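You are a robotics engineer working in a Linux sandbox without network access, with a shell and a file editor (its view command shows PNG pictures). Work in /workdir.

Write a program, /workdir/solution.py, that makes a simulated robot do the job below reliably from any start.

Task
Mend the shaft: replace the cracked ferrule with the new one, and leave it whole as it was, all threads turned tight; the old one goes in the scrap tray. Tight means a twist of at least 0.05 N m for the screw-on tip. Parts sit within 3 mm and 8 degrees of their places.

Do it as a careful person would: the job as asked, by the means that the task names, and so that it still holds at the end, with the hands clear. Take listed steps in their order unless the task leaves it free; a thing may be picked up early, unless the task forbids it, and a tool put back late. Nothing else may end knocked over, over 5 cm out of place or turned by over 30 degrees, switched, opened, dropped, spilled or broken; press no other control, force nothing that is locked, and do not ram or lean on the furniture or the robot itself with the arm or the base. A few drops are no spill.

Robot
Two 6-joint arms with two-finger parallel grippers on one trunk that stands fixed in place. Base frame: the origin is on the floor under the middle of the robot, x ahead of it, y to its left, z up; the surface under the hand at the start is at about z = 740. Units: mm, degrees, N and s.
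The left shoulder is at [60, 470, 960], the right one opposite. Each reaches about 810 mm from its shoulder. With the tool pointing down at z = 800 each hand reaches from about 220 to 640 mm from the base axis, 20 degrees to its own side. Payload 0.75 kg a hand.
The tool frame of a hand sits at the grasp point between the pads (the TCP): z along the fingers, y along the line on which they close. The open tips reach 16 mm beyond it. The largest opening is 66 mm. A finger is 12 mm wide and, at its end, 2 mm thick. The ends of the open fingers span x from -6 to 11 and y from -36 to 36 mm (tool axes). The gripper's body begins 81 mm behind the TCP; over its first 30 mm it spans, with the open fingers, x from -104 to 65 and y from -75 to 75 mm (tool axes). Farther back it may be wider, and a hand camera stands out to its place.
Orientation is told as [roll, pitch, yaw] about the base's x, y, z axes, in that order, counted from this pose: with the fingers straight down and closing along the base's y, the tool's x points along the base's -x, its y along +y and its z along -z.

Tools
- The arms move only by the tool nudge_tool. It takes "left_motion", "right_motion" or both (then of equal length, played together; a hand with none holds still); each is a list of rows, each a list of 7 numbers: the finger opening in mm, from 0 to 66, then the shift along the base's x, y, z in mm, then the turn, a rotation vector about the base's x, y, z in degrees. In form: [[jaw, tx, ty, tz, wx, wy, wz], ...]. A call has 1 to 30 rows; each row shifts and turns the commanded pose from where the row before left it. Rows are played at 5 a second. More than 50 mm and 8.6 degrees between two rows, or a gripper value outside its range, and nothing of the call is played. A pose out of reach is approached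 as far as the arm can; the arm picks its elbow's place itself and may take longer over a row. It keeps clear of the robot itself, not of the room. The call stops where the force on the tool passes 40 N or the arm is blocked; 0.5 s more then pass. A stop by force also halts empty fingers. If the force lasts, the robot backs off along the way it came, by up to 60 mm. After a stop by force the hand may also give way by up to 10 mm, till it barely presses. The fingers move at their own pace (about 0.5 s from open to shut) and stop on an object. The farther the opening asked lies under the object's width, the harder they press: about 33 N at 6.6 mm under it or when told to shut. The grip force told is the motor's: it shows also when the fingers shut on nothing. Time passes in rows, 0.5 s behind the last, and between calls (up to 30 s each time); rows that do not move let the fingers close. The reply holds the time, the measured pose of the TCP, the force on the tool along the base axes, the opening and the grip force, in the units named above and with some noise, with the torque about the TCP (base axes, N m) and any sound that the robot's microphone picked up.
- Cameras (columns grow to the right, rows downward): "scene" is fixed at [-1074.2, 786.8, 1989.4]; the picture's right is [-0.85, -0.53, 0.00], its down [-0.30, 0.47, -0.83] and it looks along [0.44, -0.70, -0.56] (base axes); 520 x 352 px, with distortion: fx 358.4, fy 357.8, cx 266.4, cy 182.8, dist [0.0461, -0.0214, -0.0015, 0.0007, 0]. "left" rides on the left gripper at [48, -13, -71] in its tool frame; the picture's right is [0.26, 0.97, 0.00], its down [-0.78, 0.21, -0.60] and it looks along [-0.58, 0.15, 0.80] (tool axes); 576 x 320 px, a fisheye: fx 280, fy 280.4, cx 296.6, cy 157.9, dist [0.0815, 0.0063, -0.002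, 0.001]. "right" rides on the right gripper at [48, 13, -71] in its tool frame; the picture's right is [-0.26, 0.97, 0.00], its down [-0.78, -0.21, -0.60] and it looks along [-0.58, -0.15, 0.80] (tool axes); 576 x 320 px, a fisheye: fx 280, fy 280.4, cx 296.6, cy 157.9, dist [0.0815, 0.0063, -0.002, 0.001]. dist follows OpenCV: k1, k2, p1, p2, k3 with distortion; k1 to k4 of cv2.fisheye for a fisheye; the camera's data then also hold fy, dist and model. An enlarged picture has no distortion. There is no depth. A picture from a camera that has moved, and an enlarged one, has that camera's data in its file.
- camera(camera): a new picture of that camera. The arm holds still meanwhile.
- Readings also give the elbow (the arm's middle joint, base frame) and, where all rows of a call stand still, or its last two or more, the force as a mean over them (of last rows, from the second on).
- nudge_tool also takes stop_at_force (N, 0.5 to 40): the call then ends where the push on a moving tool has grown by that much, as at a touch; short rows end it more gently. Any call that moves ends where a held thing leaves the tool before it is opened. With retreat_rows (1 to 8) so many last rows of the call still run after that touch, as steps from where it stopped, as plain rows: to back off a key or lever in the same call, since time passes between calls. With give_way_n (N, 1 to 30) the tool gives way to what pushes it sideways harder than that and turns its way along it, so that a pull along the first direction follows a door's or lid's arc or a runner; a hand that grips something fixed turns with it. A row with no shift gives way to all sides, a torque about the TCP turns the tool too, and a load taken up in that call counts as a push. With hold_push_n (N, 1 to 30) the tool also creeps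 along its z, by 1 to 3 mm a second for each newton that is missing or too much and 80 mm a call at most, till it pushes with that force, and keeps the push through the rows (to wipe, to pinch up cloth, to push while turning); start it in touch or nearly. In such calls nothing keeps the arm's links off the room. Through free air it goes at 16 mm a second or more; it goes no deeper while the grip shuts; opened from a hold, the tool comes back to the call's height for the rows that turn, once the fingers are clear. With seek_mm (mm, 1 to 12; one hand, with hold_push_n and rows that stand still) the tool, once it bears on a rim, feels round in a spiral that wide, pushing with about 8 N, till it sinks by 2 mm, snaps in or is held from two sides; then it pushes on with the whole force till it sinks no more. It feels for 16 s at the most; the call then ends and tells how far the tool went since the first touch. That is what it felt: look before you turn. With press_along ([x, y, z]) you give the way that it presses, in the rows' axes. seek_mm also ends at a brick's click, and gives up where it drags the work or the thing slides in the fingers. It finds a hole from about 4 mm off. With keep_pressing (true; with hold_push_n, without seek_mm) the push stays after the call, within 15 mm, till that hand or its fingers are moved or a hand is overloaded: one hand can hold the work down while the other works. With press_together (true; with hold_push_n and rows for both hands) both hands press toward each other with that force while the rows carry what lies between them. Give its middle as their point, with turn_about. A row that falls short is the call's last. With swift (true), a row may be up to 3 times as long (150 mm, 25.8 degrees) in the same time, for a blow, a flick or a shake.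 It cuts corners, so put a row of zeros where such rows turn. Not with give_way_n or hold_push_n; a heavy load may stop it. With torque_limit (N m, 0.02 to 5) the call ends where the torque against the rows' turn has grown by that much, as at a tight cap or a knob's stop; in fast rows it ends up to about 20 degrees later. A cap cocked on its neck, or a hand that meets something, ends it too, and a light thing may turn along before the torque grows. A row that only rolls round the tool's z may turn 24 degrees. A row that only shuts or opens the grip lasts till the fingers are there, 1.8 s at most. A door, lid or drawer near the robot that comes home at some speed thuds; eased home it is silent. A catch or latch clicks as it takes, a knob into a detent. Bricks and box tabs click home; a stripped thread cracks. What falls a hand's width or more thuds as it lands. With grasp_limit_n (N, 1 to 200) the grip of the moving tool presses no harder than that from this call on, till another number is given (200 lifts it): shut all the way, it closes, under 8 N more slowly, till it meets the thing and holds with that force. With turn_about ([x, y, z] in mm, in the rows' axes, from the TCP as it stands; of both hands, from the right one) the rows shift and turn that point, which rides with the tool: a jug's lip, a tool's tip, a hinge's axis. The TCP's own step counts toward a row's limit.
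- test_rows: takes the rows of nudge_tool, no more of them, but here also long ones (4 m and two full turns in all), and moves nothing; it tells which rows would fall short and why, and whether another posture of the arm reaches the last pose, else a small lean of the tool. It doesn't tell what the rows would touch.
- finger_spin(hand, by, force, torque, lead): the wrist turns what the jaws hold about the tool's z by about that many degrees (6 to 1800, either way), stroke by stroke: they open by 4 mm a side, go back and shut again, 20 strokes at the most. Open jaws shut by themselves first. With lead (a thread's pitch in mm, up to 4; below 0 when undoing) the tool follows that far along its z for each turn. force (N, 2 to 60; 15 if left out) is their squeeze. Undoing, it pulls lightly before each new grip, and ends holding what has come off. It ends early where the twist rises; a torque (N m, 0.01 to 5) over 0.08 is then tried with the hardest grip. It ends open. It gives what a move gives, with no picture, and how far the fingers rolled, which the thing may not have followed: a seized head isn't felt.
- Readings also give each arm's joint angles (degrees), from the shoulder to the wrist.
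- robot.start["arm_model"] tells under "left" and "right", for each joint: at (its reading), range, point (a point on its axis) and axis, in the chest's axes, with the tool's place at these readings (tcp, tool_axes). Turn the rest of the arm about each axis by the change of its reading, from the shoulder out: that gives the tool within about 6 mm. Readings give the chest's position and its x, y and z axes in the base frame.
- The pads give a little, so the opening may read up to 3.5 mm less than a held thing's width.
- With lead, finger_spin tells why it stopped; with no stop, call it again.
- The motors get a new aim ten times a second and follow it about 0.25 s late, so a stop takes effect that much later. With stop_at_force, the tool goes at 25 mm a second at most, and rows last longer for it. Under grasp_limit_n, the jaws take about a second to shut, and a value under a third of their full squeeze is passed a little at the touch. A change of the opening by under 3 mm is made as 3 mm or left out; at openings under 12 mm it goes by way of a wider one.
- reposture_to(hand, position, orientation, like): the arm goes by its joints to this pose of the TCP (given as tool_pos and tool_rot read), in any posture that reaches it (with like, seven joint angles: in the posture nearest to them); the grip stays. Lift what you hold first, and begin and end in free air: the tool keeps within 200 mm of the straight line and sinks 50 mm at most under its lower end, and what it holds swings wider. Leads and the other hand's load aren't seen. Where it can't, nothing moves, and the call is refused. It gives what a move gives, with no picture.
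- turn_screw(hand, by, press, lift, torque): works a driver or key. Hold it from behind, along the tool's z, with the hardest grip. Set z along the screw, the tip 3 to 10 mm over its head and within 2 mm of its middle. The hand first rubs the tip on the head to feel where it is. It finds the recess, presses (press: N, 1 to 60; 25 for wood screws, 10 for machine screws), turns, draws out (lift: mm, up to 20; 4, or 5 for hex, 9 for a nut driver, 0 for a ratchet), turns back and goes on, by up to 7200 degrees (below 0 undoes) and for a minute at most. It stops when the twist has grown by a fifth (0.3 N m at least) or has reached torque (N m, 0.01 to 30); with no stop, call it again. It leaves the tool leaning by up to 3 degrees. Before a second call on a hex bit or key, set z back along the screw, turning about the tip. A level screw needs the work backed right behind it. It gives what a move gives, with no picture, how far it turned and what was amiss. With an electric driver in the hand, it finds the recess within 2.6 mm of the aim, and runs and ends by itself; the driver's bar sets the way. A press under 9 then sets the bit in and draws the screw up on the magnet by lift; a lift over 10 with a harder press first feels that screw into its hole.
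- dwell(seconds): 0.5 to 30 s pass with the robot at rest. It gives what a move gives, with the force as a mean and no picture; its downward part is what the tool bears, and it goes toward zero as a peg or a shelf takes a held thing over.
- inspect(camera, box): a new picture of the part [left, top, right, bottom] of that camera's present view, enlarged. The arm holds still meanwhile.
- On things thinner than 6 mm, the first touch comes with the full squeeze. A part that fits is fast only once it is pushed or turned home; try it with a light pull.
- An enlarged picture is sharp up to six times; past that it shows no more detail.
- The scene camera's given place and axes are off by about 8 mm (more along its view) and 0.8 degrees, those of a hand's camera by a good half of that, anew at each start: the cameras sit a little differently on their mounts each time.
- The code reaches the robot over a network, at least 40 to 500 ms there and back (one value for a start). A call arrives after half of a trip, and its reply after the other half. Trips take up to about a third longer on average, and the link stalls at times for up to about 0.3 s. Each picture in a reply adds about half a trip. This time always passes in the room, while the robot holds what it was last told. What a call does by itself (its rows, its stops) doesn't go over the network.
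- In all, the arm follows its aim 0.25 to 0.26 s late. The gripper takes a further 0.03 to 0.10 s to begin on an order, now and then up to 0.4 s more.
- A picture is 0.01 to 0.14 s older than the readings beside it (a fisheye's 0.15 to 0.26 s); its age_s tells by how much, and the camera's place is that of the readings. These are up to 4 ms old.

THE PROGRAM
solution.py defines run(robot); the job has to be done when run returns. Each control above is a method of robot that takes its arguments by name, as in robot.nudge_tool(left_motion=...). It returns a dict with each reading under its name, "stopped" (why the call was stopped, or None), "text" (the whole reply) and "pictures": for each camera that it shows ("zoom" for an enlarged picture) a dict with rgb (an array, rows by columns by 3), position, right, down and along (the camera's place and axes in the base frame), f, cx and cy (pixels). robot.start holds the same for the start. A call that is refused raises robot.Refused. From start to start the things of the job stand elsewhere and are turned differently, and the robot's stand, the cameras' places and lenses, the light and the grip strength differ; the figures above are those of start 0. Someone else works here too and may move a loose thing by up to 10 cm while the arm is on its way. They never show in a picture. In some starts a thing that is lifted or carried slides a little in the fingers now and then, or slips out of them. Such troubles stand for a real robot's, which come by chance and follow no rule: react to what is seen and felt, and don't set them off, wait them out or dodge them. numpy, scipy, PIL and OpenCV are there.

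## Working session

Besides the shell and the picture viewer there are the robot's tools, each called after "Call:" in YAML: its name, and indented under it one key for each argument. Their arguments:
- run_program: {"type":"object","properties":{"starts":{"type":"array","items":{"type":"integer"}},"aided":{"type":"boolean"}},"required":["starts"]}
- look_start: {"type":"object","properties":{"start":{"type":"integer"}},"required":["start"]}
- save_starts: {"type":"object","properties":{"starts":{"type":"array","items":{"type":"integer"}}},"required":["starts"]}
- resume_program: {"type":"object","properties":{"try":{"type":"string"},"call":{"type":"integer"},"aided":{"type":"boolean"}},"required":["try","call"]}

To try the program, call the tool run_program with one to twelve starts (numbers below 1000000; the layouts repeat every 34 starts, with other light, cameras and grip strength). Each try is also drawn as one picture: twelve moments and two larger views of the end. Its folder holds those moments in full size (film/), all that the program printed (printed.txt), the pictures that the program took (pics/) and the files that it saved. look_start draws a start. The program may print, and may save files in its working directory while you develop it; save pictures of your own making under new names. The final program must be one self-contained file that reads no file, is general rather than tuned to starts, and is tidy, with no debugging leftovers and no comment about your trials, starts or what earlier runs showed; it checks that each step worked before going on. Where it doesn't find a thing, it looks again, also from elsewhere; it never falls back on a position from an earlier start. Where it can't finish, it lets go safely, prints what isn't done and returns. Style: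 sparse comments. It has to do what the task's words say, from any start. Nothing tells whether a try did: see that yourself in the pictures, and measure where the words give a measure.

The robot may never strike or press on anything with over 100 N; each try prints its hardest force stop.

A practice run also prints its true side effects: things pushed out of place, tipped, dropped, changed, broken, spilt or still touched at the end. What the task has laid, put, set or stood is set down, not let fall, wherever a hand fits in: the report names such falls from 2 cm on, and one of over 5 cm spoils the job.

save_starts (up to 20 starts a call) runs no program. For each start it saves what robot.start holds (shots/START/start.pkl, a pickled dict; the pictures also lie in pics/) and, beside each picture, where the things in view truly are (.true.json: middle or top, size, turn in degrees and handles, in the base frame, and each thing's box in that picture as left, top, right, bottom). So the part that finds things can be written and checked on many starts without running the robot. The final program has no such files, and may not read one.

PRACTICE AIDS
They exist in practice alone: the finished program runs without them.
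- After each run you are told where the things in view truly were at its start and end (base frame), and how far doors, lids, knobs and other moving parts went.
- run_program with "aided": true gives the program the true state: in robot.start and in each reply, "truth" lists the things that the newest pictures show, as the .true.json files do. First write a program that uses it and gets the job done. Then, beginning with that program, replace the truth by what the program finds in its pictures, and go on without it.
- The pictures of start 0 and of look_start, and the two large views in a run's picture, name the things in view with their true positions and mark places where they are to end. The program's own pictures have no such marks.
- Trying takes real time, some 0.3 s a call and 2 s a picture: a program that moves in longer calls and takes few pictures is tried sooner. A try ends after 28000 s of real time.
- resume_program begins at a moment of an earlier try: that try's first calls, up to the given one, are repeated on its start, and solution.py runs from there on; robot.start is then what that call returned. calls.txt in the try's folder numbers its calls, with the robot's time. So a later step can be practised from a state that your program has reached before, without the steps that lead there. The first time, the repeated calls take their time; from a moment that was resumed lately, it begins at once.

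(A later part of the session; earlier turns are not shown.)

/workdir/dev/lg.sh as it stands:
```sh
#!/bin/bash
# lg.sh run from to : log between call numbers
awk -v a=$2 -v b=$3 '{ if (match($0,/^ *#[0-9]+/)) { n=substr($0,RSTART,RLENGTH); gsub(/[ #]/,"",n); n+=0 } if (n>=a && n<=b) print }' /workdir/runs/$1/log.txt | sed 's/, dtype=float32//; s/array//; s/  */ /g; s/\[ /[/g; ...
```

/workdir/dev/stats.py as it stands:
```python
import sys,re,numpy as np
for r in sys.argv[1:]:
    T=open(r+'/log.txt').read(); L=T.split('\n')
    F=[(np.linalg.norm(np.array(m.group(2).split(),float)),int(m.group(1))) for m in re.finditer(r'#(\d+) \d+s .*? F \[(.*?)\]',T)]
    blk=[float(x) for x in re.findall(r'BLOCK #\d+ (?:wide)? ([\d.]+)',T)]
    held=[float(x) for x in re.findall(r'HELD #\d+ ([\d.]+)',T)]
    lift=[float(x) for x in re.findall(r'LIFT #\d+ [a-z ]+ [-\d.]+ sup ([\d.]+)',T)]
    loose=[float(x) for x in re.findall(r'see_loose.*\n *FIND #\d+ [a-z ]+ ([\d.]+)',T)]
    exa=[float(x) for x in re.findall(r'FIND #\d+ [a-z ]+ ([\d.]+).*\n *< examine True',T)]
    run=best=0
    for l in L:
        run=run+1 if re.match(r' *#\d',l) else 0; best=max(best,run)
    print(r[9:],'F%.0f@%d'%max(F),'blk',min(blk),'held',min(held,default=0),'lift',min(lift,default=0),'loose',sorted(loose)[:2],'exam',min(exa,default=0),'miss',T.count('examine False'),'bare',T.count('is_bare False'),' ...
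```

Call:
run_program:
  starts: [200,201,202,203,204,205,206,207,208,209,210,211]

```text
start 200: the program ran to its end; ended at 748 s after 450 calls; force stops 0; side effects: none; picture: runs/045_start200/film.png
truly, at the start (base frame, mm): new ferrule middle [320.0, 65.0, 747.0], turned -97.0 degrees; brass collar middle [428.0, -45.0, 844.0], turned -90.0 degrees; screw-on tip middle [428.0, -45.0, 854.0], turned -90.0 degrees; cracked ferrule middle [428.0, -45.0, 830.0], turned -90.0 degrees; scrap top [360.0, -119.0, 744.0], turned 27.0 degrees; tip parts board middle [423.0, 134.0, 747.0], turned -101.0 degrees; scrap tray middle [360.0, -119.0, 752.0], turned 27.0 degrees; green tip tin middle [388.0, 350.0, 749.0], turned -90.0 degrees; card box right front ear middle [311.0, 452.0, 741.0], turned to -0.0 degrees (shut 90.0, open 0.0); card box right side middle [401.0, 452.0, 741.0], turned to 0.0 degrees (shut 90.0, open 0.0)
truly, at the end (base frame, mm): new ferrule middle [428.0, -45.0, 830.0], turned 92.0 degrees; brass collar middle [428.0, -44.0, 844.0], turned -106.0 degrees; screw-on tip middle [428.0, -45.0, 854.0], turned 125.0 degrees; cracked ferrule middle [360.0, -122.0, 754.0], turned -15.0 degrees; scrap top [360.0, -119.0, 744.0], turned 27.0 degrees; card box right front ear middle [311.0, 452.0, 741.0], turned to -0.0 degrees (shut 90.0, open 0.0); card box right side middle [401.0, 452.0, 741.0], turned to 0.0 degrees (shut 90.0, open 0.0); card box inner wall middle [264.0, 560.0, 741.0], turned to 0.0 degrees (shut 90.0, open 0.0); card box wall top middle [288.0, 560.0, 741.0], turned to -0.0 degrees (shut 90.0, open 0.0); card box front wall middle [313.0, 560.0, 741.0], turned to -0.0 degrees (shut 90.0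, open 0.0); card box middle [401.0, 560.0, 741.0], turned -90.0 degrees; card box right back ear middle [489.0, 452.0, 741.0], turned to 0.0 degrees (shut 90.0, open 0.0); card box back wall middle [490.0, 560.0, 741.0], turned to -0.0 degrees (shut 90.0, open 0.0); scrap tray middle [360.0, -119.0, 752.0], turned 27.0 degrees; card box right lid wing middle [575.0, 462.0, 741.0], turned to 0.0 degrees (shut 90.0, open 0.0)
truly, parts that move: card box right front ear turns from 90 (shut) to 0 (open) degrees: -0 at the start, -0 to -0 on the way, -0 at the end; card box right side turns from 90 (shut) to 0 (open) degrees: 0 at the start, 0 to 0 on the way, 0 at the end; card box right back ear turns from 90 (shut) to 0 (open) degrees: 0 at the start, 0 to 0 on the way, 0 at the end; card box wall top turns from 90 (shut) to 0 (open) degrees: -0 at the start, -0 to -0 on the way, -0 at the end; card box inner wall turns from 90 (shut) to 0 (open) degrees: 0 at the start, 0 to 0 on the way, 0 at the end; card box front wall turns from 90 (shut) to 0 (open) degrees: -0 at the start, -0 to -0 on the way, -0 at the end; card box left front ear turns from 90 (shut) to 0 (open) degrees: -0 at the start, -0 to -0 on the way, -0 at the end; card box back wall turns from 90 (shut) to 0 (open) degrees: -0 at the start, -0 to -0 on the way, -0 at the end
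The shaft is mended and the cracked ferrule is in the scrap tray.
calls 450 sim 747.5 cpu 46

start 201: the program ran to its end; ended at 673 s after 456 calls; force stops 0; side effects: none; picture: runs/045_start201/film.png
truly, at the start (base frame, mm): brass collar middle [478.0, 105.0, 844.0], turned -90.0 degrees; screw-on tip middle [478.0, 105.0, 854.0], turned -90.0 degrees; cracked ferrule middle [478.0, 105.0, 830.0], turned -90.0 degrees; scrap top [353.0, 11.0, 744.0], turned -77.0 degrees; scrap tray middle [353.0, 11.0, 752.0], turned -77.0 degrees; tip parts board middle [416.0, 243.0, 747.0], turned -64.0 degrees; ferrule leaflet middle [662.0, 95.0, 873.0], turned -91.0 degrees
truly, at the end (base frame, mm): new ferrule middle [478.0, 105.0, 830.0], turned -126.0 degrees; brass collar middle [478.0, 105.0, 844.0], turned -76.0 degrees; screw-on tip middle [478.0, 105.0, 854.0], turned 62.0 degrees; cracked ferrule middle [358.0, 12.0, 754.0], turned -30.0 degrees; scrap top [353.0, 11.0, 744.0], turned -77.0 degrees; green tip tin middle [438.0, 500.0, 749.0], turned -90.0 degrees; card box right front ear middle [361.0, 602.0, 741.0], turned to -0.0 degrees (shut 90.0, open 0.0); tip parts board middle [416.0, 243.0, 747.0], turned -64.0 degrees; card box right side middle [451.0, 602.0, 741.0], turned to 0.0 degrees (shut 90.0, open 0.0); card box inner wall middle [314.0, 710.0, 741.0], turned to 0.0 degrees (shut 90.0, open 0.0); card box wall top middle [338.0, 710.0, 741.0], turned to -0.0 degrees (shut 90.0, open 0.0); card box front wall middle [363.0, 710.0, 741.0], turned to -0.0 degrees (shut 90.0, open 0.0); card box right back ear middle [539.0, 602.0, 741.0], turned to 0.0 degrees (shut 90.0, open 0.0)
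truly, parts that move: card box right front ear turns from 90 (shut) to 0 (open) degrees: -0 at the start, -0 to -0 on the way, -0 at the end; card box right side turns from 90 (shut) to 0 (open) degrees: 0 at the start, 0 to 0 on the way, 0 at the end; card box inner wall turns from 90 (shut) to 0 (open) degrees: 0 at the start, 0 to 0 on the way, 0 at the end; card box wall top turns from 90 (shut) to 0 (open) degrees: -0 at the start, -0 to -0 on the way, -0 at the end; card box front wall turns from 90 (shut) to 0 (open) degrees: -0 at the start, -0 to -0 on the way, -0 at the end; card box right back ear turns from 90 (shut) to 0 (open) degrees: 0 at the start, 0 to 0 on the way, 0 at the end
#272 trouble: the tip is no longer where it was
The shaft is mended and the cracked ferrule is in the scrap tray.
calls 456 sim 672.5 cpu 29

start 202: the program ran to its end; ended at 657 s after 423 calls; force stops 0; side effects: none; picture: runs/045_start202/film.png
truly, at the start (base frame, mm): new ferrule middle [365.0, 84.0, 759.0], turned -58.0 degrees; screw-on tip middle [428.0, -45.0, 854.0], turned -90.0 degrees; cracked ferrule middle [428.0, -45.0, 830.0], turned -90.0 degrees; scrap top [311.0, -143.0, 744.0], turned 90.0 degrees; tip parts board middle [381.0, 135.0, 747.0], turned -94.0 degrees; scrap tray middle [311.0, -143.0, 752.0], turned 90.0 degrees; ferrule leaflet middle [621.0, 22.0, 873.0], turned -88.0 degrees; green tip tin middle [388.0, 350.0, 749.0], turned -90.0 degrees; card box right front ear middle [311.0, 452.0, 741.0], turned to -0.0 degrees (shut 90.0, open 0.0); card box right side middle [401.0, 452.0, 741.0], turned to 0.0 degrees (shut 90.0, open 0.0)
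truly, at the end (base frame, mm): new ferrule middle [428.0, -45.0, 830.0], turned -73.0 degrees; brass collar middle [428.0, -45.0, 844.0], turned -90.0 degrees; screw-on tip middle [428.0, -45.0, 854.0], turned 113.0 degrees; cracked ferrule middle [311.0, -142.0, 754.0], turned -119.0 degrees; scrap top [311.0, -143.0, 744.0], turned 90.0 degrees; card box right front ear middle [311.0, 452.0, 741.0], turned to -0.0 degrees (shut 90.0, open 0.0); green tip tin middle [388.0, 350.0, 749.0], turned -90.0 degrees; card box right side middle [401.0, 452.0, 741.0], turned to 0.0 degrees (shut 90.0, open 0.0); card box wall top middle [288.0, 560.0, 741.0], turned to -0.0 degrees (shut 90.0, open 0.0); card box inner wall middle [264.0, 560.0, 741.0], turned to 0.0 degrees (shut 90.0, open 0.0); card box front wall middle [313.0, 560.0, 741.0], turned to -0.0 degrees (shut 90.0, open 0.0); card box middle [401.0, 560.0, 741.0], turned -90.0 degrees; card box right back ear middle [489.0, 452.0, 741.0], turned to 0.0 degrees (shut 90.0, open 0.0); card box left front ear middle [311.0, 668.0, 741.0], turned to -0.0 degrees (shut 90.0, open 0.0); card box back wall middle [490.0, 560.0, 741.0], turned to -0.0 degrees (shut 90.0, open 0.0); scrap tray middle [311.0, -143.0, 752.0], turned 90.0 degrees
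truly, parts that move: card box right front ear turns from 90 (shut) to 0 (open) degrees: -0 at the start, -0 to -0 on the way, -0 at the end; card box right side turns from 90 (shut) to 0 (open) degrees: 0 at the start, 0 to 0 on the way, 0 at the end; card box right back ear turns from 90 (shut) to 0 (open) degrees: 0 at the start, 0 to 0 on the way, 0 at the end; card box wall top turns from 90 (shut) to 0 (open) degrees: -0 at the start, -0 to -0 on the way, -0 at the end; card box inner wall turns from 90 (shut) to 0 (open) degrees: 0 at the start, 0 to 0 on the way, 0 at the end; card box front wall turns from 90 (shut) to 0 (open) degrees: -0 at the start, -0 to -0 on the way, -0 at the end; card box left front ear turns from 90 (shut) to 0 (open) degrees: -0 at the start, -0 to -0 on the way, -0 at the end; card box back wall turns from 90 (shut) to 0 (open) degrees: -0 at the start, -0 to -0 on the way, -0 at the end
#98 trouble: the tip slipped out of the fingers
The shaft is mended and the cracked ferrule is in the scrap tray.
calls 423 sim 656.5 cpu 27

start 203: the program ran to its end; ended at 1016 s after 527 calls; force stops 0; side effects: none; picture: runs/045_start203/film.png
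truly, at the start (base frame, mm): new ferrule middle [432.0, 77.0, 759.0], turned -54.0 degrees; brass collar middle [428.0, -45.0, 844.0], turned -90.0 degrees; screw-on tip middle [428.0, -45.0, 854.0], turned -90.0 degrees; cracked ferrule middle [428.0, -45.0, 830.0], turned -90.0 degrees; scrap top [338.0, -47.0, 744.0], turned -165.0 degrees; tip parts board middle [388.0, 127.0, 747.0], turned -96.0 degrees; green tip tin middle [388.0, 350.0, 749.0], turned -90.0 degrees; scrap tray middle [338.0, -47.0, 752.0], turned -165.0 degrees; card box right side middle [401.0, 452.0, 741.0], turned to 0.0 degrees (shut 90.0, open 0.0); card box right front ear middle [311.0, 452.0, 741.0], turned to -0.0 degrees (shut 90.0, open 0.0); card box right back ear middle [489.0, 452.0, 741.0], turned to 0.0 degrees (shut 90.0, open 0.0); ferrule leaflet middle [701.0, -12.0, 873.0], turned -83.0 degrees; card box right lid wing middle [575.0, 462.0, 741.0], turned to 0.0 degrees (shut 90.0, open 0.0)
truly, at the end (base frame, mm): new ferrule middle [428.0, -45.0, 830.0], turned -71.0 degrees; brass collar middle [428.0, -45.0, 844.0], turned -91.0 degrees; screw-on tip middle [428.0, -45.0, 854.0], turned 3.0 degrees; cracked ferrule middle [342.0, -45.0, 754.0], turned -120.0 degrees; scrap top [338.0, -47.0, 744.0], turned -165.0 degrees; card box right front ear middle [311.0, 452.0, 741.0], turned to -0.0 degrees (shut 90.0, open 0.0); green tip tin middle [388.0, 350.0, 749.0], turned -90.0 degrees; card box right side middle [401.0, 452.0, 741.0], turned to 0.0 degrees (shut 90.0, open 0.0); card box wall top middle [288.0, 560.0, 741.0], turned to -0.0 degrees (shut 90.0, open 0.0); card box inner wall middle [264.0, 560.0, 741.0], turned to 0.0 degrees (shut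 90.0, open 0.0); card box front wall middle [313.0, 560.0, 741.0], turned to -0.0 degrees (shut 90.0, open 0.0); card box middle [402.0, 560.0, 741.0], turned -90.0 degrees; card box right back ear middle [489.0, 452.0, 741.0], turned to 0.0 degrees (shut 90.0, open 0.0); card box left front ear middle [311.0, 668.0, 741.0], turned to -0.0 degrees (shut 90.0, open 0.0); card box back wall middle [490.0, 560.0, 741.0], turned to -0.0 degrees (shut 90.0, open 0.0); card box left side middle [402.0, 668.0, 741.0], turned to 0.0 degrees (shut 90.0, open 0.0)
truly, parts that move: card box right side turns from 90 (shut) to 0 (open) degrees: 0 at the start, 0 to 0 on the way, 0 at the end; card box right front ear turns from 90 (shut) to 0 (open) degrees: -0 at the start, -0 to -0 on the way, -0 at the end; card box right back ear turns from 90 (shut) to 0 (open) degrees: 0 at the start, 0 to 0 on the way, 0 at the end; card box right lid wing turns from 90 (shut) to 0 (open) degrees: 0 at the start, 0 to 0 on the way, 0 at the end; card box wall top turns from 90 (shut) to 0 (open) degrees: -0 at the start, -0 to -0 on the way, -0 at the end; card box inner wall turns from 90 (shut) to 0 (open) degrees: 0 at the start, 0 to 0 on the way, 0 at the end; card box front wall turns from 90 (shut) to 0 (open) degrees: -0 at the start, -0 to -0 on the way, -0 at the end; card box left front ear turns from 90 (shut) to 0 (open) degrees: -0 at the start, -0 to -0 on the way, -0 at the end
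The shaft is mended and the cracked ferrule is in the scrap tray.
calls 527 sim 1015.7 cpu 29

start 204: the program ran to its end; ended at 1040 s after 537 calls; force stops 0; side effects: none; picture: runs/045_start204/film.png
truly, at the start (base frame, mm): new ferrule middle [287.0, 162.0, 759.0], turned 49.0 degrees; scrap top [363.0, -125.0, 744.0], turned -48.0 degrees; scrap tray middle [363.0, -125.0, 752.0], turned -48.0 degrees; tip parts board middle [322.0, 111.0, 747.0], turned -99.0 degrees; ferrule leaflet middle [628.0, 43.0, 873.0], turned -85.0 degrees; green tip tin middle [388.0, 400.0, 749.0], turned -90.0 degrees
truly, at the end (base frame, mm): new ferrule middle [428.0, 5.0, 830.0], turned -177.0 degrees; brass collar middle [428.0, 5.0, 844.0], turned -92.0 degrees; screw-on tip middle [428.0, 5.0, 854.0], turned -98.0 degrees; cracked ferrule middle [367.0, -133.0, 754.0], turned -90.0 degrees; scrap top [363.0, -125.0, 744.0], turned -48.0 degrees; green tip tin middle [388.0, 400.0, 749.0], turned -90.0 degrees; card box right side middle [401.0, 502.0, 741.0], turned to 0.0 degrees (shut 90.0, open 0.0); card box wall top middle [288.0, 610.0, 741.0], turned to -0.0 degrees (shut 90.0, open 0.0); card box inner wall middle [264.0, 610.0, 741.0], turned to 0.0 degrees (shut 90.0, open 0.0); card box front wall middle [313.0, 610.0, 741.0], turned to -0.0 degrees (shut 90.0, open 0.0); card box middle [401.0, 610.0, 741.0], turned -90.0 degrees; card box right back ear middle [489.0, 502.0, 741.0], turned to 0.0 degrees (shut 90.0, open 0.0); card box back wall middle [490.0, 610.0, 741.0], turned to -0.0 degrees (shut 90.0, open 0.0); scrap tray middle [363.0, -125.0, 752.0], turned -48.0 degrees; card box right lid wing middle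 [575.0, 512.0, 741.0], turned to 0.0 degrees (shut 90.0, open 0.0); tip parts board middle [322.0, 111.0, 747.0], turned -99.0 degrees
truly, parts that move: card box right front ear turns from 90 (shut) to 0 (open) degrees: -0 at the start, -0 to -0 on the way, -0 at the end; card box right side turns from 90 (shut) to 0 (open) degrees: 0 at the start, 0 to 0 on the way, 0 at the end; card box right back ear turns from 90 (shut) to 0 (open) degrees: 0 at the start, 0 to 0 on the way, 0 at the end; card box right lid wing turns from 90 (shut) to 0 (open) degrees: 0 at the start, 0 to 0 on the way, 0 at the end; card box back wall turns from 90 (shut) to 0 (open) degrees: -0 at the start, -0 to -0 on the way, -0 at the end; card box lid turns from 90 (shut) to 0 (open) degrees: -0 at the start, -0 to -0 on the way, -0 at the end; card box lid flap turns from 90 (shut) to 0 (open) degrees: 0 at the start, 0 to 0 on the way, 0 at the end; card box wall top turns from 90 (shut) to 0 (open) degrees: -0 at the start, -0 to -0 on the way, -0 at the end
The shaft is mended and the cracked ferrule is in the scrap tray.
calls 537 sim 1040.3 cpu 28

start 205: the program ran to its end; ended at 829 s after 472 calls; force stops 0; side effects: none; picture: runs/045_start205/film.png
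truly, at the start (base frame, mm): new ferrule middle [336.0, 122.0, 759.0], turned -77.0 degrees; scrap top [412.0, -65.0, 744.0], turned 5.0 degrees; scrap tray middle [412.0, -65.0, 752.0], turned 5.0 degrees; tip parts board middle [315.0, 187.0, 747.0], turned -64.0 degrees; ferrule leaflet middle [696.0, 60.0, 873.0], turned -94.0 degrees; green tip tin middle [388.0, 450.0, 749.0], turned -90.0 degrees
truly, at the end (base frame, mm): new ferrule middle [428.0, 55.0, 830.0], turned -138.0 degrees; cracked ferrule middle [416.0, -70.0, 754.0], turned -105.0 degrees; scrap top [412.0, -65.0, 744.0], turned 5.0 degrees; green tip tin middle [388.0, 450.0, 749.0], turned -90.0 degrees; card box right front ear middle [311.0, 552.0, 741.0], turned to -0.0 degrees (shut 90.0, open 0.0); card box right side middle [401.0, 552.0, 741.0], turned to 0.0 degrees (shut 90.0, open 0.0); card box right back ear middle [489.0, 552.0, 741.0], turned to 0.0 degrees (shut 90.0, open 0.0); card box front wall middle [313.0, 660.0, 741.0], turned to -0.0 degrees (shut 90.0, open 0.0); card box inner wall middle [264.0, 660.0, 741.0], turned to 0.0 degrees (shut 90.0, open 0.0); tip parts board middle [315.0, 187.0, 747.0], turned -64.0 degrees; card box middle [401.0, 660.0, 741.0], turned -90.0 degrees; card box back wall middle [490.0, 660.0, 741.0], turned to -0.0 degrees (shut 90.0, open 0.0); card box right lid wing middle [575.0, 562.0, 741.0], turned to 0.0 degrees (shut 90.0, open 0.0)
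truly, parts that move: card box right front ear turns from 90 (shut) to 0 (open) degrees: -0 at the start, -0 to -0 on the way, -0 at the end; card box right side turns from 90 (shut) to 0 (open) degrees: 0 at the start, 0 to 0 on the way, 0 at the end; card box right back ear turns from 90 (shut) to 0 (open) degrees: 0 at the start, 0 to 0 on the way, 0 at the end; card box right lid wing turns from 90 (shut) to 0 (open) degrees: 0 at the start, 0 to 0 on the way, 0 at the end; card box lid turns from 90 (shut) to 0 (open) degrees: -0 at the start, -0 to -0 on the way, -0 at the end; card box lid flap turns from 90 (shut) to 0 (open) degrees: 0 at the start, 0 to 0 on the way, 0 at the end; card box back wall turns from 90 (shut) to 0 (open) degrees: -0 at the start, -0 to -0 on the way, -0 at the end; card box front wall turns from 90 (shut) to 0 (open) degrees: -0 at the start, -0 to -0 on the way, -0 at the end
#288 trouble: the tip is no longer where it was
The shaft is mended and the cracked ferrule is in the scrap tray.
calls 472 sim 828.6 cpu 29

start 206: the program ran to its end; ended at 711 s after 461 calls; force stops 0; side effects: none; picture: runs/045_start206/film.png
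truly, at the start (base frame, mm): new ferrule middle [455.0, 48.0, 750.0], turned -82.0 degrees; brass collar middle [378.0, -45.0, 844.0], turned -90.0 degrees; screw-on tip middle [378.0, -45.0, 854.0], turned -90.0 degrees; cracked ferrule middle [378.0, -45.0, 830.0], turned -90.0 degrees; scrap top [328.0, -203.0, 744.0], turned -116.0 degrees; tip parts board middle [261.0, 88.0, 747.0], turned -73.0 degrees; ferrule leaflet middle [610.0, -53.0, 873.0], turned -83.0 degrees; scrap tray middle [328.0, -203.0, 752.0], turned -116.0 degrees; green tip tin middle [338.0, 350.0, 749.0], turned -90.0 degrees
truly, at the end (base frame, mm): new ferrule middle [378.0, -45.0, 830.0], turned -106.0 degrees; brass collar middle [378.0, -45.0, 844.0], turned -74.0 degrees; screw-on tip middle [378.0, -45.0, 854.0], turned 130.0 degrees; cracked ferrule middle [331.0, -204.0, 754.0], turned 16.0 degrees; scrap top [328.0, -203.0, 744.0], turned -116.0 degrees; card box right front ear middle [261.0, 452.0, 741.0], turned to -0.0 degrees (shut 90.0, open 0.0); green tip tin middle [338.0, 350.0, 749.0], turned -90.0 degrees; card box right side middle [351.0, 452.0, 741.0], turned to 0.0 degrees (shut 90.0, open 0.0); card box front wall middle [263.0, 560.0, 741.0], turned to -0.0 degrees (shut 90.0, open 0.0); card box wall top middle [238.0, 560.0, 741.0], turned to -0.0 degrees (shut 90.0, open 0.0); card box inner wall middle [214.0, 560.0, 741.0], turned to 0.0 degrees (shut 90.0, open 0.0); card box middle [352.0, 560.0, 741.0], turned -90.0 degrees; card box right back ear middle [439.0, 452.0, 741.0], turned to 0.0 degrees (shut 90.0, open 0.0); scrap tray middle [328.0, -203.0, 752.0], turned -116.0 degrees; card box back wall middle [440.0, 560.0, 741.0], turned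 to -0.0 degrees (shut 90.0, open 0.0); card box left front ear middle [261.0, 668.0, 741.0], turned to -0.0 degrees (shut 90.0, open 0.0)
truly, parts that move: card box right side turns from 90 (shut) to 0 (open) degrees: 0 at the start, 0 to 0 on the way, 0 at the end; card box right front ear turns from 90 (shut) to 0 (open) degrees: -0 at the start, -0 to -0 on the way, -0 at the end; card box right back ear turns from 90 (shut) to 0 (open) degrees: 0 at the start, 0 to 0 on the way, 0 at the end; card box front wall turns from 90 (shut) to 0 (open) degrees: -0 at the start, -0 to -0 on the way, -0 at the end; card box wall top turns from 90 (shut) to 0 (open) degrees: -0 at the start, -0 to -0 on the way, -0 at the end; card box inner wall turns from 90 (shut) to 0 (open) degrees: 0 at the start, 0 to 0 on the way, 0 at the end; card box back wall turns from 90 (shut) to 0 (open) degrees: -0 at the start, -0 to -0 on the way, -0 at the end; card box left front ear turns from 90 (shut) to 0 (open) degrees: -0 at the start, -0 to -0 on the way, -0 at the end
#238 trouble: the collar is no longer where it was
The shaft is mended and the cracked ferrule is in the scrap tray.
calls 461 sim 710.9 cpu 28

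start 207: the program ran to its end; ended at 1282 s after 641 calls; force stops 0; side effects: none; picture: runs/045_start207/film.png
truly, at the start (base frame, mm): new ferrule middle [479.0, 174.0, 759.0], turned 56.0 degrees; cracked ferrule middle [428.0, 5.0, 830.0], turned -90.0 degrees; scrap top [342.0, -86.0, 744.0], turned -87.0 degrees; tip parts board middle [497.0, 112.0, 747.0], turned -128.0 degrees; scrap tray middle [342.0, -86.0, 752.0], turned -87.0 degrees; green tip tin middle [388.0, 400.0, 749.0], turned -90.0 degrees
truly, at the end (base frame, mm): new ferrule middle [428.0, 4.0, 830.0], turned 40.0 degrees; brass collar middle [428.0, 4.0, 844.0], turned -156.0 degrees; screw-on tip middle [428.0, 5.0, 854.0], turned 14.0 degrees; cracked ferrule middle [344.0, -92.0, 754.0], turned -134.0 degrees; scrap top [342.0, -86.0, 744.0], turned -87.0 degrees; green tip tin middle [388.0, 400.0, 749.0], turned -90.0 degrees; card box right front ear middle [311.0, 502.0, 741.0], turned to -0.0 degrees (shut 90.0, open 0.0); card box right side middle [402.0, 502.0, 741.0], turned to 0.0 degrees (shut 90.0, open 0.0); card box wall top middle [288.0, 610.0, 741.0], turned to -0.0 degrees (shut 90.0, open 0.0); card box front wall middle [313.0, 610.0, 741.0], turned to -0.0 degrees (shut 90.0, open 0.0); card box inner wall middle [264.0, 610.0, 741.0], turned to 0.0 degrees (shut 90.0, open 0.0); card box right back ear middle [489.0, 502.0, 741.0], turned to 0.0 degrees (shut 90.0, open 0.0); card box middle [402.0, 610.0, 741.0], turned -90.0 degrees; card box back wall middle [490.0, 610.0, 741.0], turned to -0.0 degrees (shut 90.0, open 0.0); card box left front ear middle [311.0, 718.0, 741.0], turned to -0.0 degrees (shut 90.0, open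 0.0); card box right lid wing middle [575.0, 512.0, 741.0], turned to 0.0 degrees (shut 90.0, open 0.0)
truly, parts that move: card box right front ear turns from 90 (shut) to 0 (open) degrees: -0 at the start, -0 to -0 on the way, -0 at the end; card box right side turns from 90 (shut) to 0 (open) degrees: 0 at the start, 0 to 0 on the way, 0 at the end; card box right back ear turns from 90 (shut) to 0 (open) degrees: 0 at the start, 0 to 0 on the way, 0 at the end; card box right lid wing turns from 90 (shut) to 0 (open) degrees: 0 at the start, 0 to 0 on the way, 0 at the end; card box back wall turns from 90 (shut) to 0 (open) degrees: -0 at the start, -0 to -0 on the way, -0 at the end; card box lid turns from 90 (shut) to 0 (open) degrees: -0 at the start, -0 to -0 on the way, -0 at the end; card box inner wall turns from 90 (shut) to 0 (open) degrees: 0 at the start, 0 to 0 on the way, 0 at the end; card box wall top turns from 90 (shut) to 0 (open) degrees: -0 at the start, -0 to -0 on the way, -0 at the end
#323 trouble: the collar is no longer where it was
The shaft is mended and the cracked ferrule is in the scrap tray.
calls 641 sim 1281.7 cpu 34

start 208: the program ran to its end; ended at 717 s after 463 calls; force stops 0; side effects: none; picture: runs/045_start208/film.png
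truly, at the start (base frame, mm): new ferrule middle [297.0, 28.0, 750.0], turned 16.0 degrees; brass collar middle [378.0, 5.0, 844.0], turned -90.0 degrees; screw-on tip middle [378.0, 5.0, 854.0], turned -90.0 degrees; cracked ferrule middle [378.0, 5.0, 830.0], turned -90.0 degrees; scrap top [345.0, -117.0, 744.0], turned -84.0 degrees; tip parts board middle [306.0, 140.0, 747.0], turned -77.0 degrees; ferrule leaflet middle [587.0, 81.0, 873.0], turned -77.0 degrees; scrap tray middle [345.0, -117.0, 752.0], turned -84.0 degrees; green tip tin middle [338.0, 400.0, 749.0], turned -90.0 degrees
truly, at the end (base frame, mm): new ferrule middle [378.0, 5.0, 830.0], turned 15.0 degrees; brass collar middle [378.0, 5.0, 844.0], turned -110.0 degrees; screw-on tip middle [378.0, 5.0, 854.0], turned 87.0 degrees; cracked ferrule middle [349.0, -121.0, 754.0], turned -108.0 degrees; scrap top [345.0, -117.0, 744.0], turned -84.0 degrees; green tip tin middle [338.0, 400.0, 749.0], turned -90.0 degrees; card box right side middle [352.0, 502.0, 741.0], turned to 0.0 degrees (shut 90.0, open 0.0); card box right front ear middle [261.0, 502.0, 741.0], turned to -0.0 degrees (shut 90.0, open 0.0); card box right back ear middle [439.0, 502.0, 741.0], turned to 0.0 degrees (shut 90.0, open 0.0); card box middle [352.0, 610.0, 741.0], turned -90.0 degrees; card box front wall middle [263.0, 610.0, 741.0], turned to -0.0 degrees (shut 90.0, open 0.0); card box wall top middle [238.0, 610.0, 741.0], turned to -0.0 degrees (shut 90.0, open 0.0); card box inner wall middle [214.0, 610.0, 741.0], turned to 0.0 degrees (shut 90.0, open 0.0); card box back wall middle [440.0, 610.0, 741.0], turned to -0.0 degrees (shut 90.0, open 0.0); card box right lid wing middle [525.0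, 512.0, 741.0], turned to 0.0 degrees (shut 90.0, open 0.0); card box lid middle [523.0, 610.0, 741.0], turned to -0.0 degrees (shut 90.0, open 0.0)
truly, parts that move: card box right side turns from 90 (shut) to 0 (open) degrees: 0 at the start, 0 to 0 on the way, 0 at the end; card box right front ear turns from 90 (shut) to 0 (open) degrees: -0 at the start, -0 to -0 on the way, -0 at the end; card box right back ear turns from 90 (shut) to 0 (open) degrees: 0 at the start, 0 to 0 on the way, 0 at the end; card box right lid wing turns from 90 (shut) to 0 (open) degrees: 0 at the start, 0 to 0 on the way, 0 at the end; card box back wall turns from 90 (shut) to 0 (open) degrees: -0 at the start, -0 to -0 on the way, -0 at the end; card box lid turns from 90 (shut) to 0 (open) degrees: -0 at the start, -0 to -0 on the way, -0 at the end; card box front wall turns from 90 (shut) to 0 (open) degrees: -0 at the start, -0 to -0 on the way, -0 at the end; card box wall top turns from 90 (shut) to 0 (open) degrees: -0 at the start, -0 to -0 on the way, -0 at the end
#227 trouble: the collar is no longer where it was
The shaft is mended and the cracked ferrule is in the scrap tray.
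calls 463 sim 717.3 cpu 28

start 209: the program ran to its end; ended at 629 s after 427 calls; force stops 0; side effects: none; picture: runs/045_start209/film.png
truly, at the start (base frame, mm): new ferrule middle [367.0, 18.0, 750.0], turned 20.0 degrees; brass collar middle [428.0, 55.0, 844.0], turned -90.0 degrees; screw-on tip middle [428.0, 55.0, 854.0], turned -90.0 degrees; cracked ferrule middle [428.0, 55.0, 830.0], turned -90.0 degrees; scrap top [322.0, -84.0, 744.0], turned -64.0 degrees; scrap tray middle [322.0, -84.0, 752.0], turned -64.0 degrees; tip parts board middle [303.0, 197.0, 747.0], turned -104.0 degrees; ferrule leaflet middle [673.0, 125.0, 873.0], turned -74.0 degrees; green tip tin middle [388.0, 450.0, 749.0], turned -90.0 degrees
truly, at the end (base frame, mm): new ferrule middle [428.0, 55.0, 830.0], turned 4.0 degrees; brass collar middle [428.0, 54.0, 844.0], turned -92.0 degrees; screw-on tip middle [428.0, 55.0, 854.0], turned 118.0 degrees; cracked ferrule middle [324.0, -89.0, 754.0], turned -130.0 degrees; scrap top [322.0, -84.0, 744.0], turned -64.0 degrees; green tip tin middle [388.0, 450.0, 749.0], turned -90.0 degrees; card box right front ear middle [311.0, 552.0, 741.0], turned to -0.0 degrees (shut 90.0, open 0.0); tip parts board middle [303.0, 197.0, 747.0], turned -104.0 degrees; card box right side middle [402.0, 552.0, 741.0], turned to 0.0 degrees (shut 90.0, open 0.0); card box inner wall middle [264.0, 660.0, 741.0], turned to 0.0 degrees (shut 90.0, open 0.0); card box wall top middle [288.0, 660.0, 741.0], turned to -0.0 degrees (shut 90.0, open 0.0); card box front wall middle [313.0, 660.0, 741.0], turned to -0.0 degrees (shut 90.0, open 0.0); card box right back ear middle [489.0, 552.0, 741.0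], turned to 0.0 degrees (shut 90.0, open 0.0); card box middle [402.0, 660.0, 741.0], turned -90.0 degrees
truly, parts that move: card box right side turns from 90 (shut) to 0 (open) degrees: 0 at the start, 0 to 0 on the way, 0 at the end; card box right back ear turns from 90 (shut) to 0 (open) degrees: 0 at the start, 0 to 0 on the way, 0 at the end; card box right front ear turns from 90 (shut) to 0 (open) degrees: -0 at the start, -0 to -0 on the way, -0 at the end; card box right lid wing turns from 90 (shut) to 0 (open) degrees: 0 at the start, 0 to 0 on the way, 0 at the end; card box inner wall turns from 90 (shut) to 0 (open) degrees: 0 at the start, 0 to 0 on the way, 0 at the end; card box wall top turns from 90 (shut) to 0 (open) degrees: -0 at the start, -0 to -0 on the way, -0 at the end; card box front wall turns from 90 (shut) to 0 (open) degrees: -0 at the start, -0 to -0 on the way, -0 at the end
The shaft is mended and the cracked ferrule is in the scrap tray.
calls 427 sim 628.8 cpu 24

start 210: the program ran to its end; ended at 664 s after 446 calls; force stops 0; side effects: none; picture: runs/045_start210/film.png
truly, at the start (base frame, mm): new ferrule middle [374.0, 100.0, 750.0], turned 44.0 degrees; brass collar middle [428.0, 105.0, 844.0], turned -90.0 degrees; screw-on tip middle [428.0, 105.0, 854.0], turned -90.0 degrees; cracked ferrule middle [428.0, 105.0, 830.0], turned -90.0 degrees; scrap top [343.0, -21.0, 744.0], turned -83.0 degrees; scrap tray middle [343.0, -21.0, 752.0], turned -83.0 degrees; tip parts board middle [354.0, 243.0, 747.0], turned -90.0 degrees; green tip tin middle [388.0, 500.0, 749.0], turned -90.0 degrees; ferrule leaflet middle [687.0, 118.0, 873.0], turned -106.0 degrees; card box right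 side middle [401.0, 602.0, 741.0], turned to 0.0 degrees (shut 90.0, open 0.0); card box right back ear middle [489.0, 602.0, 741.0], turned to 0.0 degrees (shut 90.0, open 0.0); card box right front ear middle [311.0, 602.0, 741.0], turned to -0.0 degrees (shut 90.0, open 0.0)
truly, at the end (base frame, mm): new ferrule middle [428.0, 105.0, 830.0], turned -1.0 degrees; brass collar middle [428.0, 105.0, 844.0], turned -76.0 degrees; screw-on tip middle [428.0, 105.0, 854.0], turned 16.0 degrees; cracked ferrule middle [346.0, -21.0, 754.0], turned -47.0 degrees; scrap top [343.0, -21.0, 744.0], turned -83.0 degrees; tip parts board middle [354.0, 243.0, 747.0], turned -90.0 degrees; card box right front ear middle [311.0, 602.0, 741.0], turned to -0.0 degrees (shut 90.0, open 0.0); card box right side middle [401.0, 602.0, 741.0], turned to 0.0 degrees (shut 90.0, open 0.0); card box right back ear middle [489.0, 602.0, 741.0], turned to 0.0 degrees (shut 90.0, open 0.0); card box inner wall middle [264.0, 710.0, 741.0], turned to 0.0 degrees (shut 90.0, open 0.0); card box wall top middle [288.0, 710.0, 741.0], turned to -0.0 degrees (shut 90.0, open 0.0)
truly, parts that move: card box right side turns from 90 (shut) to 0 (open) degrees: 0 at the start, 0 to 0 on the way, 0 at the end; card box right back ear turns from 90 (shut) to 0 (open) degrees: 0 at the start, 0 to 0 on the way, 0 at the end; card box right front ear turns from 90 (shut) to 0 (open) degrees: -0 at the start, -0 to -0 on the way, -0 at the end; card box right lid wing turns from 90 (shut) to 0 (open) degrees: 0 at the start, 0 to 0 on the way, 0 at the end; card box inner wall turns from 90 (shut) to 0 (open) degrees: 0 at the start, 0 to 0 on the way, 0 at the end; card box wall top turns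 from 90 (shut) to 0 (open) degrees: -0 at the start, -0 to -0 on the way, -0 at the end
The shaft is mended and the cracked ferrule is in the scrap tray.
calls 446 sim 663.8 cpu 24

start 211: the program ran to its end; ended at 634 s after 392 calls; force stops 0; side effects: none; picture: runs/045_start211/film.png
truly, at the start (base frame, mm): new ferrule middle [489.0, 149.0, 750.0], turned 82.0 degrees; brass collar middle [428.0, 155.0, 844.0], turned -90.0 degrees; screw-on tip middle [428.0, 155.0, 854.0], turned -90.0 degrees; cracked ferrule middle [428.0, 155.0, 830.0], turned -90.0 degrees; scrap top [483.0, -4.0, 744.0], turned -108.0 degrees; scrap tray middle [483.0, -4.0, 752.0], turned -108.0 degrees; tip parts board middle [462.0, 321.0, 747.0], turned -77.0 degrees; ferrule leaflet middle [661.0, 261.0, 873.0], turned -90.0 degrees; green tip tin middle [388.0, 550.0, 749.0], turned -90.0 degrees
truly, at the end (base frame, mm): new ferrule middle [428.0, 154.0, 830.0], turned -173.0 degrees; brass collar middle [428.0, 154.0, 844.0], turned -91.0 degrees; screw-on tip middle [428.0, 155.0, 854.0], turned 149.0 degrees; cracked ferrule middle [485.0, -14.0, 754.0], turned -159.0 degrees; scrap top [483.0, -4.0, 744.0], turned -108.0 degrees; green tip tin middle [388.0, 550.0, 749.0], turned -90.0 degrees; tip parts board middle [462.0, 321.0, 747.0], turned -77.0 degrees; card box right front ear middle [311.0, 652.0, 741.0], turned to -0.0 degrees (shut 90.0, open 0.0); card box right side middle [402.0, 652.0, 741.0], turned to 0.0 degrees (shut 90.0, open 0.0); card box right back ear middle [489.0, 652.0, 741.0], turned to 0.0 degrees (shut 90.0, open 0.0)
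truly, parts that move: card box right front ear turns from 90 (shut) to 0 (open) degrees: -0 at the start, -0 to -0 on the way, -0 at the end; card box right side turns from 90 (shut) to 0 (open) degrees: 0 at the start, 0 to 0 on the way, 0 at the end; card box right back ear turns from 90 (shut) to 0 (open) degrees: 0 at the start, 0 to 0 on the way, 0 at the end
The shaft is mended and the cracked ferrule is in the scrap tray.
calls 392 sim 633.8 cpu 24
```

```bash
cd /workdir && python3 dev/stats.py runs/045_* | cut -c1-200; dev/lg.sh 045_start202 90 104; grep -n "TROUBLE\|> pick\|> fetch\|> park\|> fit \|> locate\|HOLD\|> map_b\|STANCE" runs/045_start207/log.txt | cut -c1-120
```

```text
start200 F11@252 blk 0.86 held 0.58 lift 0.81 loose [0.76, 0.86] exam 0.75 miss 0 bare 0 run 8 low ['-1.1', '0.5', '0.3', '-0.3', '7.4', '0.2', '-2.0'] chk ['0.2', '0.2', '-0.0']
start201 F10@110 blk 0.77 held 0.73 lift 0.72 loose [0.07, 0.89] exam 0.75 miss 2 bare 0 run 8 low ['0.5', '0.5', '1.6', '-1.6'] chk ['0.2', '-0.1', '-0.4']
start202 F10@230 blk 0.83 held 0.76 lift 0.84 loose [0.88, 0.95] exam 0.76 miss 0 bare 0 run 8 low ['-0.2', '0.0', '7.7', '-1.6'] chk ['0.2', '-0.2', '-0.3']
start203 F10@271 blk 0.76 held 0.79 lift 0.81 loose [0.81, 0.89] exam 0.82 miss 0 bare 0 run 8 low ['-0.0', '0.7', '-0.5', '5.3', '-0.1', '-2.4'] chk ['0.2', '-0.2', '-0.3']
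start204 F9@392 blk 0.76 held 0.6 lift 0.58 loose [0.85, 0.85] exam 0.85 miss 1 bare 0 run 12 low ['-0.8', '0.4', '-0.3', '-0.0', '-2.1', '-0.0'] chk ['0.2', '-0.2', '-0.7']
start205 F11@224 blk 0.74 held 0.72 lift 0.83 loose [0.0, 0.78] exam 0.84 miss 4 bare 0 run 12 low ['-0.5', '-0.1', '-0.6', '-0.6', '-1.8', '-0.6', '-1.8'] chk ['0.2', '-0.2', '-0.3']
start206 F11@222 blk 0.84 held 0.83 lift 0.82 loose [0.08, 0.86] exam 0.8 miss 2 bare 0 run 11 low ['0.6', '-0.9', '-0.3', '6.7', '-1.7'] chk ['0.2', '0.0', '-0.2']
start207 F17@297 blk 0.74 held 0.73 lift 0.57 loose [0.04, 0.79] exam 0.81 miss 4 bare 0 run 15 low ['0.2', '0.3', '-0.1', '-0.5', '-1.8'] chk ['0.2', '-0.2', '-0.2']
start208 F10@216 blk 0.75 held 0.76 lift 0.54 loose [0.0, 0.86] exam 0.79 miss 2 bare 0 run 9 low ['-0.8', '-0.1', '-1.1', '6.7', '-0.0', '-1.2'] chk ['0.1', '0.1', '-0.4']
start209 F14@95 blk 0.81 held 0.71 lift 0.55 loose [0.88, 0.9] exam 0.8 miss 0 bare 0 run 8 low ['-0.0', '-0.2', '-0.6', '0.1', '-1.6'] chk ['0.2', '-0.0', '-0.6']
start210 F16@222 blk 0.8 held 0.74 lift 0.79 loose [0.86, 0.91] exam 0.83 miss 0 bare 0 run 13 low ['-0.7', '-0.0', '0.1', '-0.1', '-1.8'] chk ['0.2', '-0.1', '-0.2']
start211 F11@134 blk 0.82 held 0.71 lift 0.69 loose [0.81, 0.88] exam 0.77 miss 0 bare 0 run 8 low ['-1.0', '-0.2', '1.0', '0.1', '-0.2', '-1.7'] chk ['0.2', '-0.2', '-0.6']
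 #90 164s r [2.38 0.6 121.27] y168 l-0.5 F [0.5 -1.3 -1.1] M [0.09, -0.04, 0.01] g 12.2 17.5 
 BLOCK #91 0.89 [0.47 -0.21 0. -0.03 0.16 0.21]
 LIFT #91 tip None sup 0.14 col1 cr1 
 < comes_free True
 > draw_off tip
 HOLD [-1.82 0. 15.] -0.52
 #92 166s r [2.75 1.63 128.71] y168 l-0.6 F [0.1 0.6 -2.1] M [0.11, -0.03, -0.05] g 12.2 18.2 
 #93 167s r [2.22 0.97 155.11] y168 l-0.5 F [1. 0.3 -2.2] M [0.1, -0.02, -0.03] g 12.2 18.0 
 HELD #94 0.89 [1.05 -0.06 12.79] -0.12 tilt 0.48 
 > put_away
 > is_bare [435.5 -154.5 740.] (-0.04, -0.03) 18
 #95 173s r [-12.63 -128.39 155.72] y40 l4.0 F [2.92 2.53 -0.42] M [-0.07, 0.03, 0.01] g 12.2 17.2 
 < is_bare True
 > set_down [436.22 -153.7 758.79] [435.5 -154.5 740.]
 #97 175s r [1.9 -108.91 156.06] y45 l0.3 F [-2.4 -2.34 -0.49] M [0.03, -0.07, 0.02] g 12.2 16.8 
 #98 177s r [3.66 -108.85 70.38] y45 l0.2 F [0.4 0.6 0.4] M [-0.04, 0.09, 0.01] g 0.0 0.9 heard: thud | stopped in row 7 (right hand): the held thing left the tool; the commanded pose is now the measu
 TROUBLE the tip slipped out of the fingers
> recover tip
 #99 178s r [3.23 -109.08 70.] y45 l0.0 F [-0.41 -0.33 -0.07] M [0.04, -0.07, 0.01] g 22.9 0.1 
 #100 180s r [1.85 -110.02 151.77] y45 l-0.5 F [-0.3 1.7 -1.7] M [0.1, -0.04, -0.02] g 22.9 0.0 
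 #101 181s r [2.03 -109.81 152.39] y45 l-0.4 F [-0.8 0. 0.1] M [-0.06, 0.0, -0.02] g 22.9 0.0 
 > check_shaft tip
 #102 184s r [-25.86 -36.09 153.33] y48 l25.8 F [2.45 2.83 -0.41] M [-0.07, 0.09, -0.03] g 49.9 0.0 
 BLOCK #103 0.89 [0.29 0.07 0.48 0.07 -0.18 -0.01]
 LIFT #103 tip None sup 0.15 col0 cr1 
 #104 188s r [6.33 -45.78 155.44] y89 l26.1 F [-2.6 -2.32 -0.28] M [0.01, -0.1, 0.02] g 49.9 0.1 
15:STANCE (18, np.float64(-112.99375662519017), np.float64(7.006243374809827)) [416.67  -3.3  740.  ] 1.38 [ -0.18   0.1
16:> locate new ferrule
17: > map_bench 7
242:   HOLD [ 2.68  0.   14.67] 17.94
276:  HOLD [ 4.32  0.   16.28] 15.1
312:  HOLD [ 2.59  0.   12.36] 24.8
342: > map_bench 6
355: > locate cracked ferrule
360:> fit new ferrule
361: > fetch new ferrule [416.67  -3.3  820.  ] ..
362:  > locate new ferrule
367:  > pick new ferrule [463.26 166.38 775.95]
379:   HOLD [ 4.18 -0.   13.55] 12.13
428:> fit collar
429: > fetch collar [416.67  -3.3  840.  ] ..
430:  > locate collar
435:  > pick collar [309.66  10.89 760.21]
443:    TROUBLE the collar is no longer where it was
457:> fit collar
458: > fetch collar [416.67  -3.3  840.  ] ..
459:  > locate collar
468:   > map_bench 7
491:  > pick collar [293.51  58.78 760.77]
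505:   HOLD [ 5.23 -0.   16.02] 15.33
538:> fit tip
539: > fetch tip [416.67  -3.3  848.  ] ..
540:  > locate tip
545:  > pick tip [336.64  70.54 760.89]
557:   HOLD [ 4.48  0.   13.11] 17.93
929: > map_bench 6
941: > locate cracked ferrule
```

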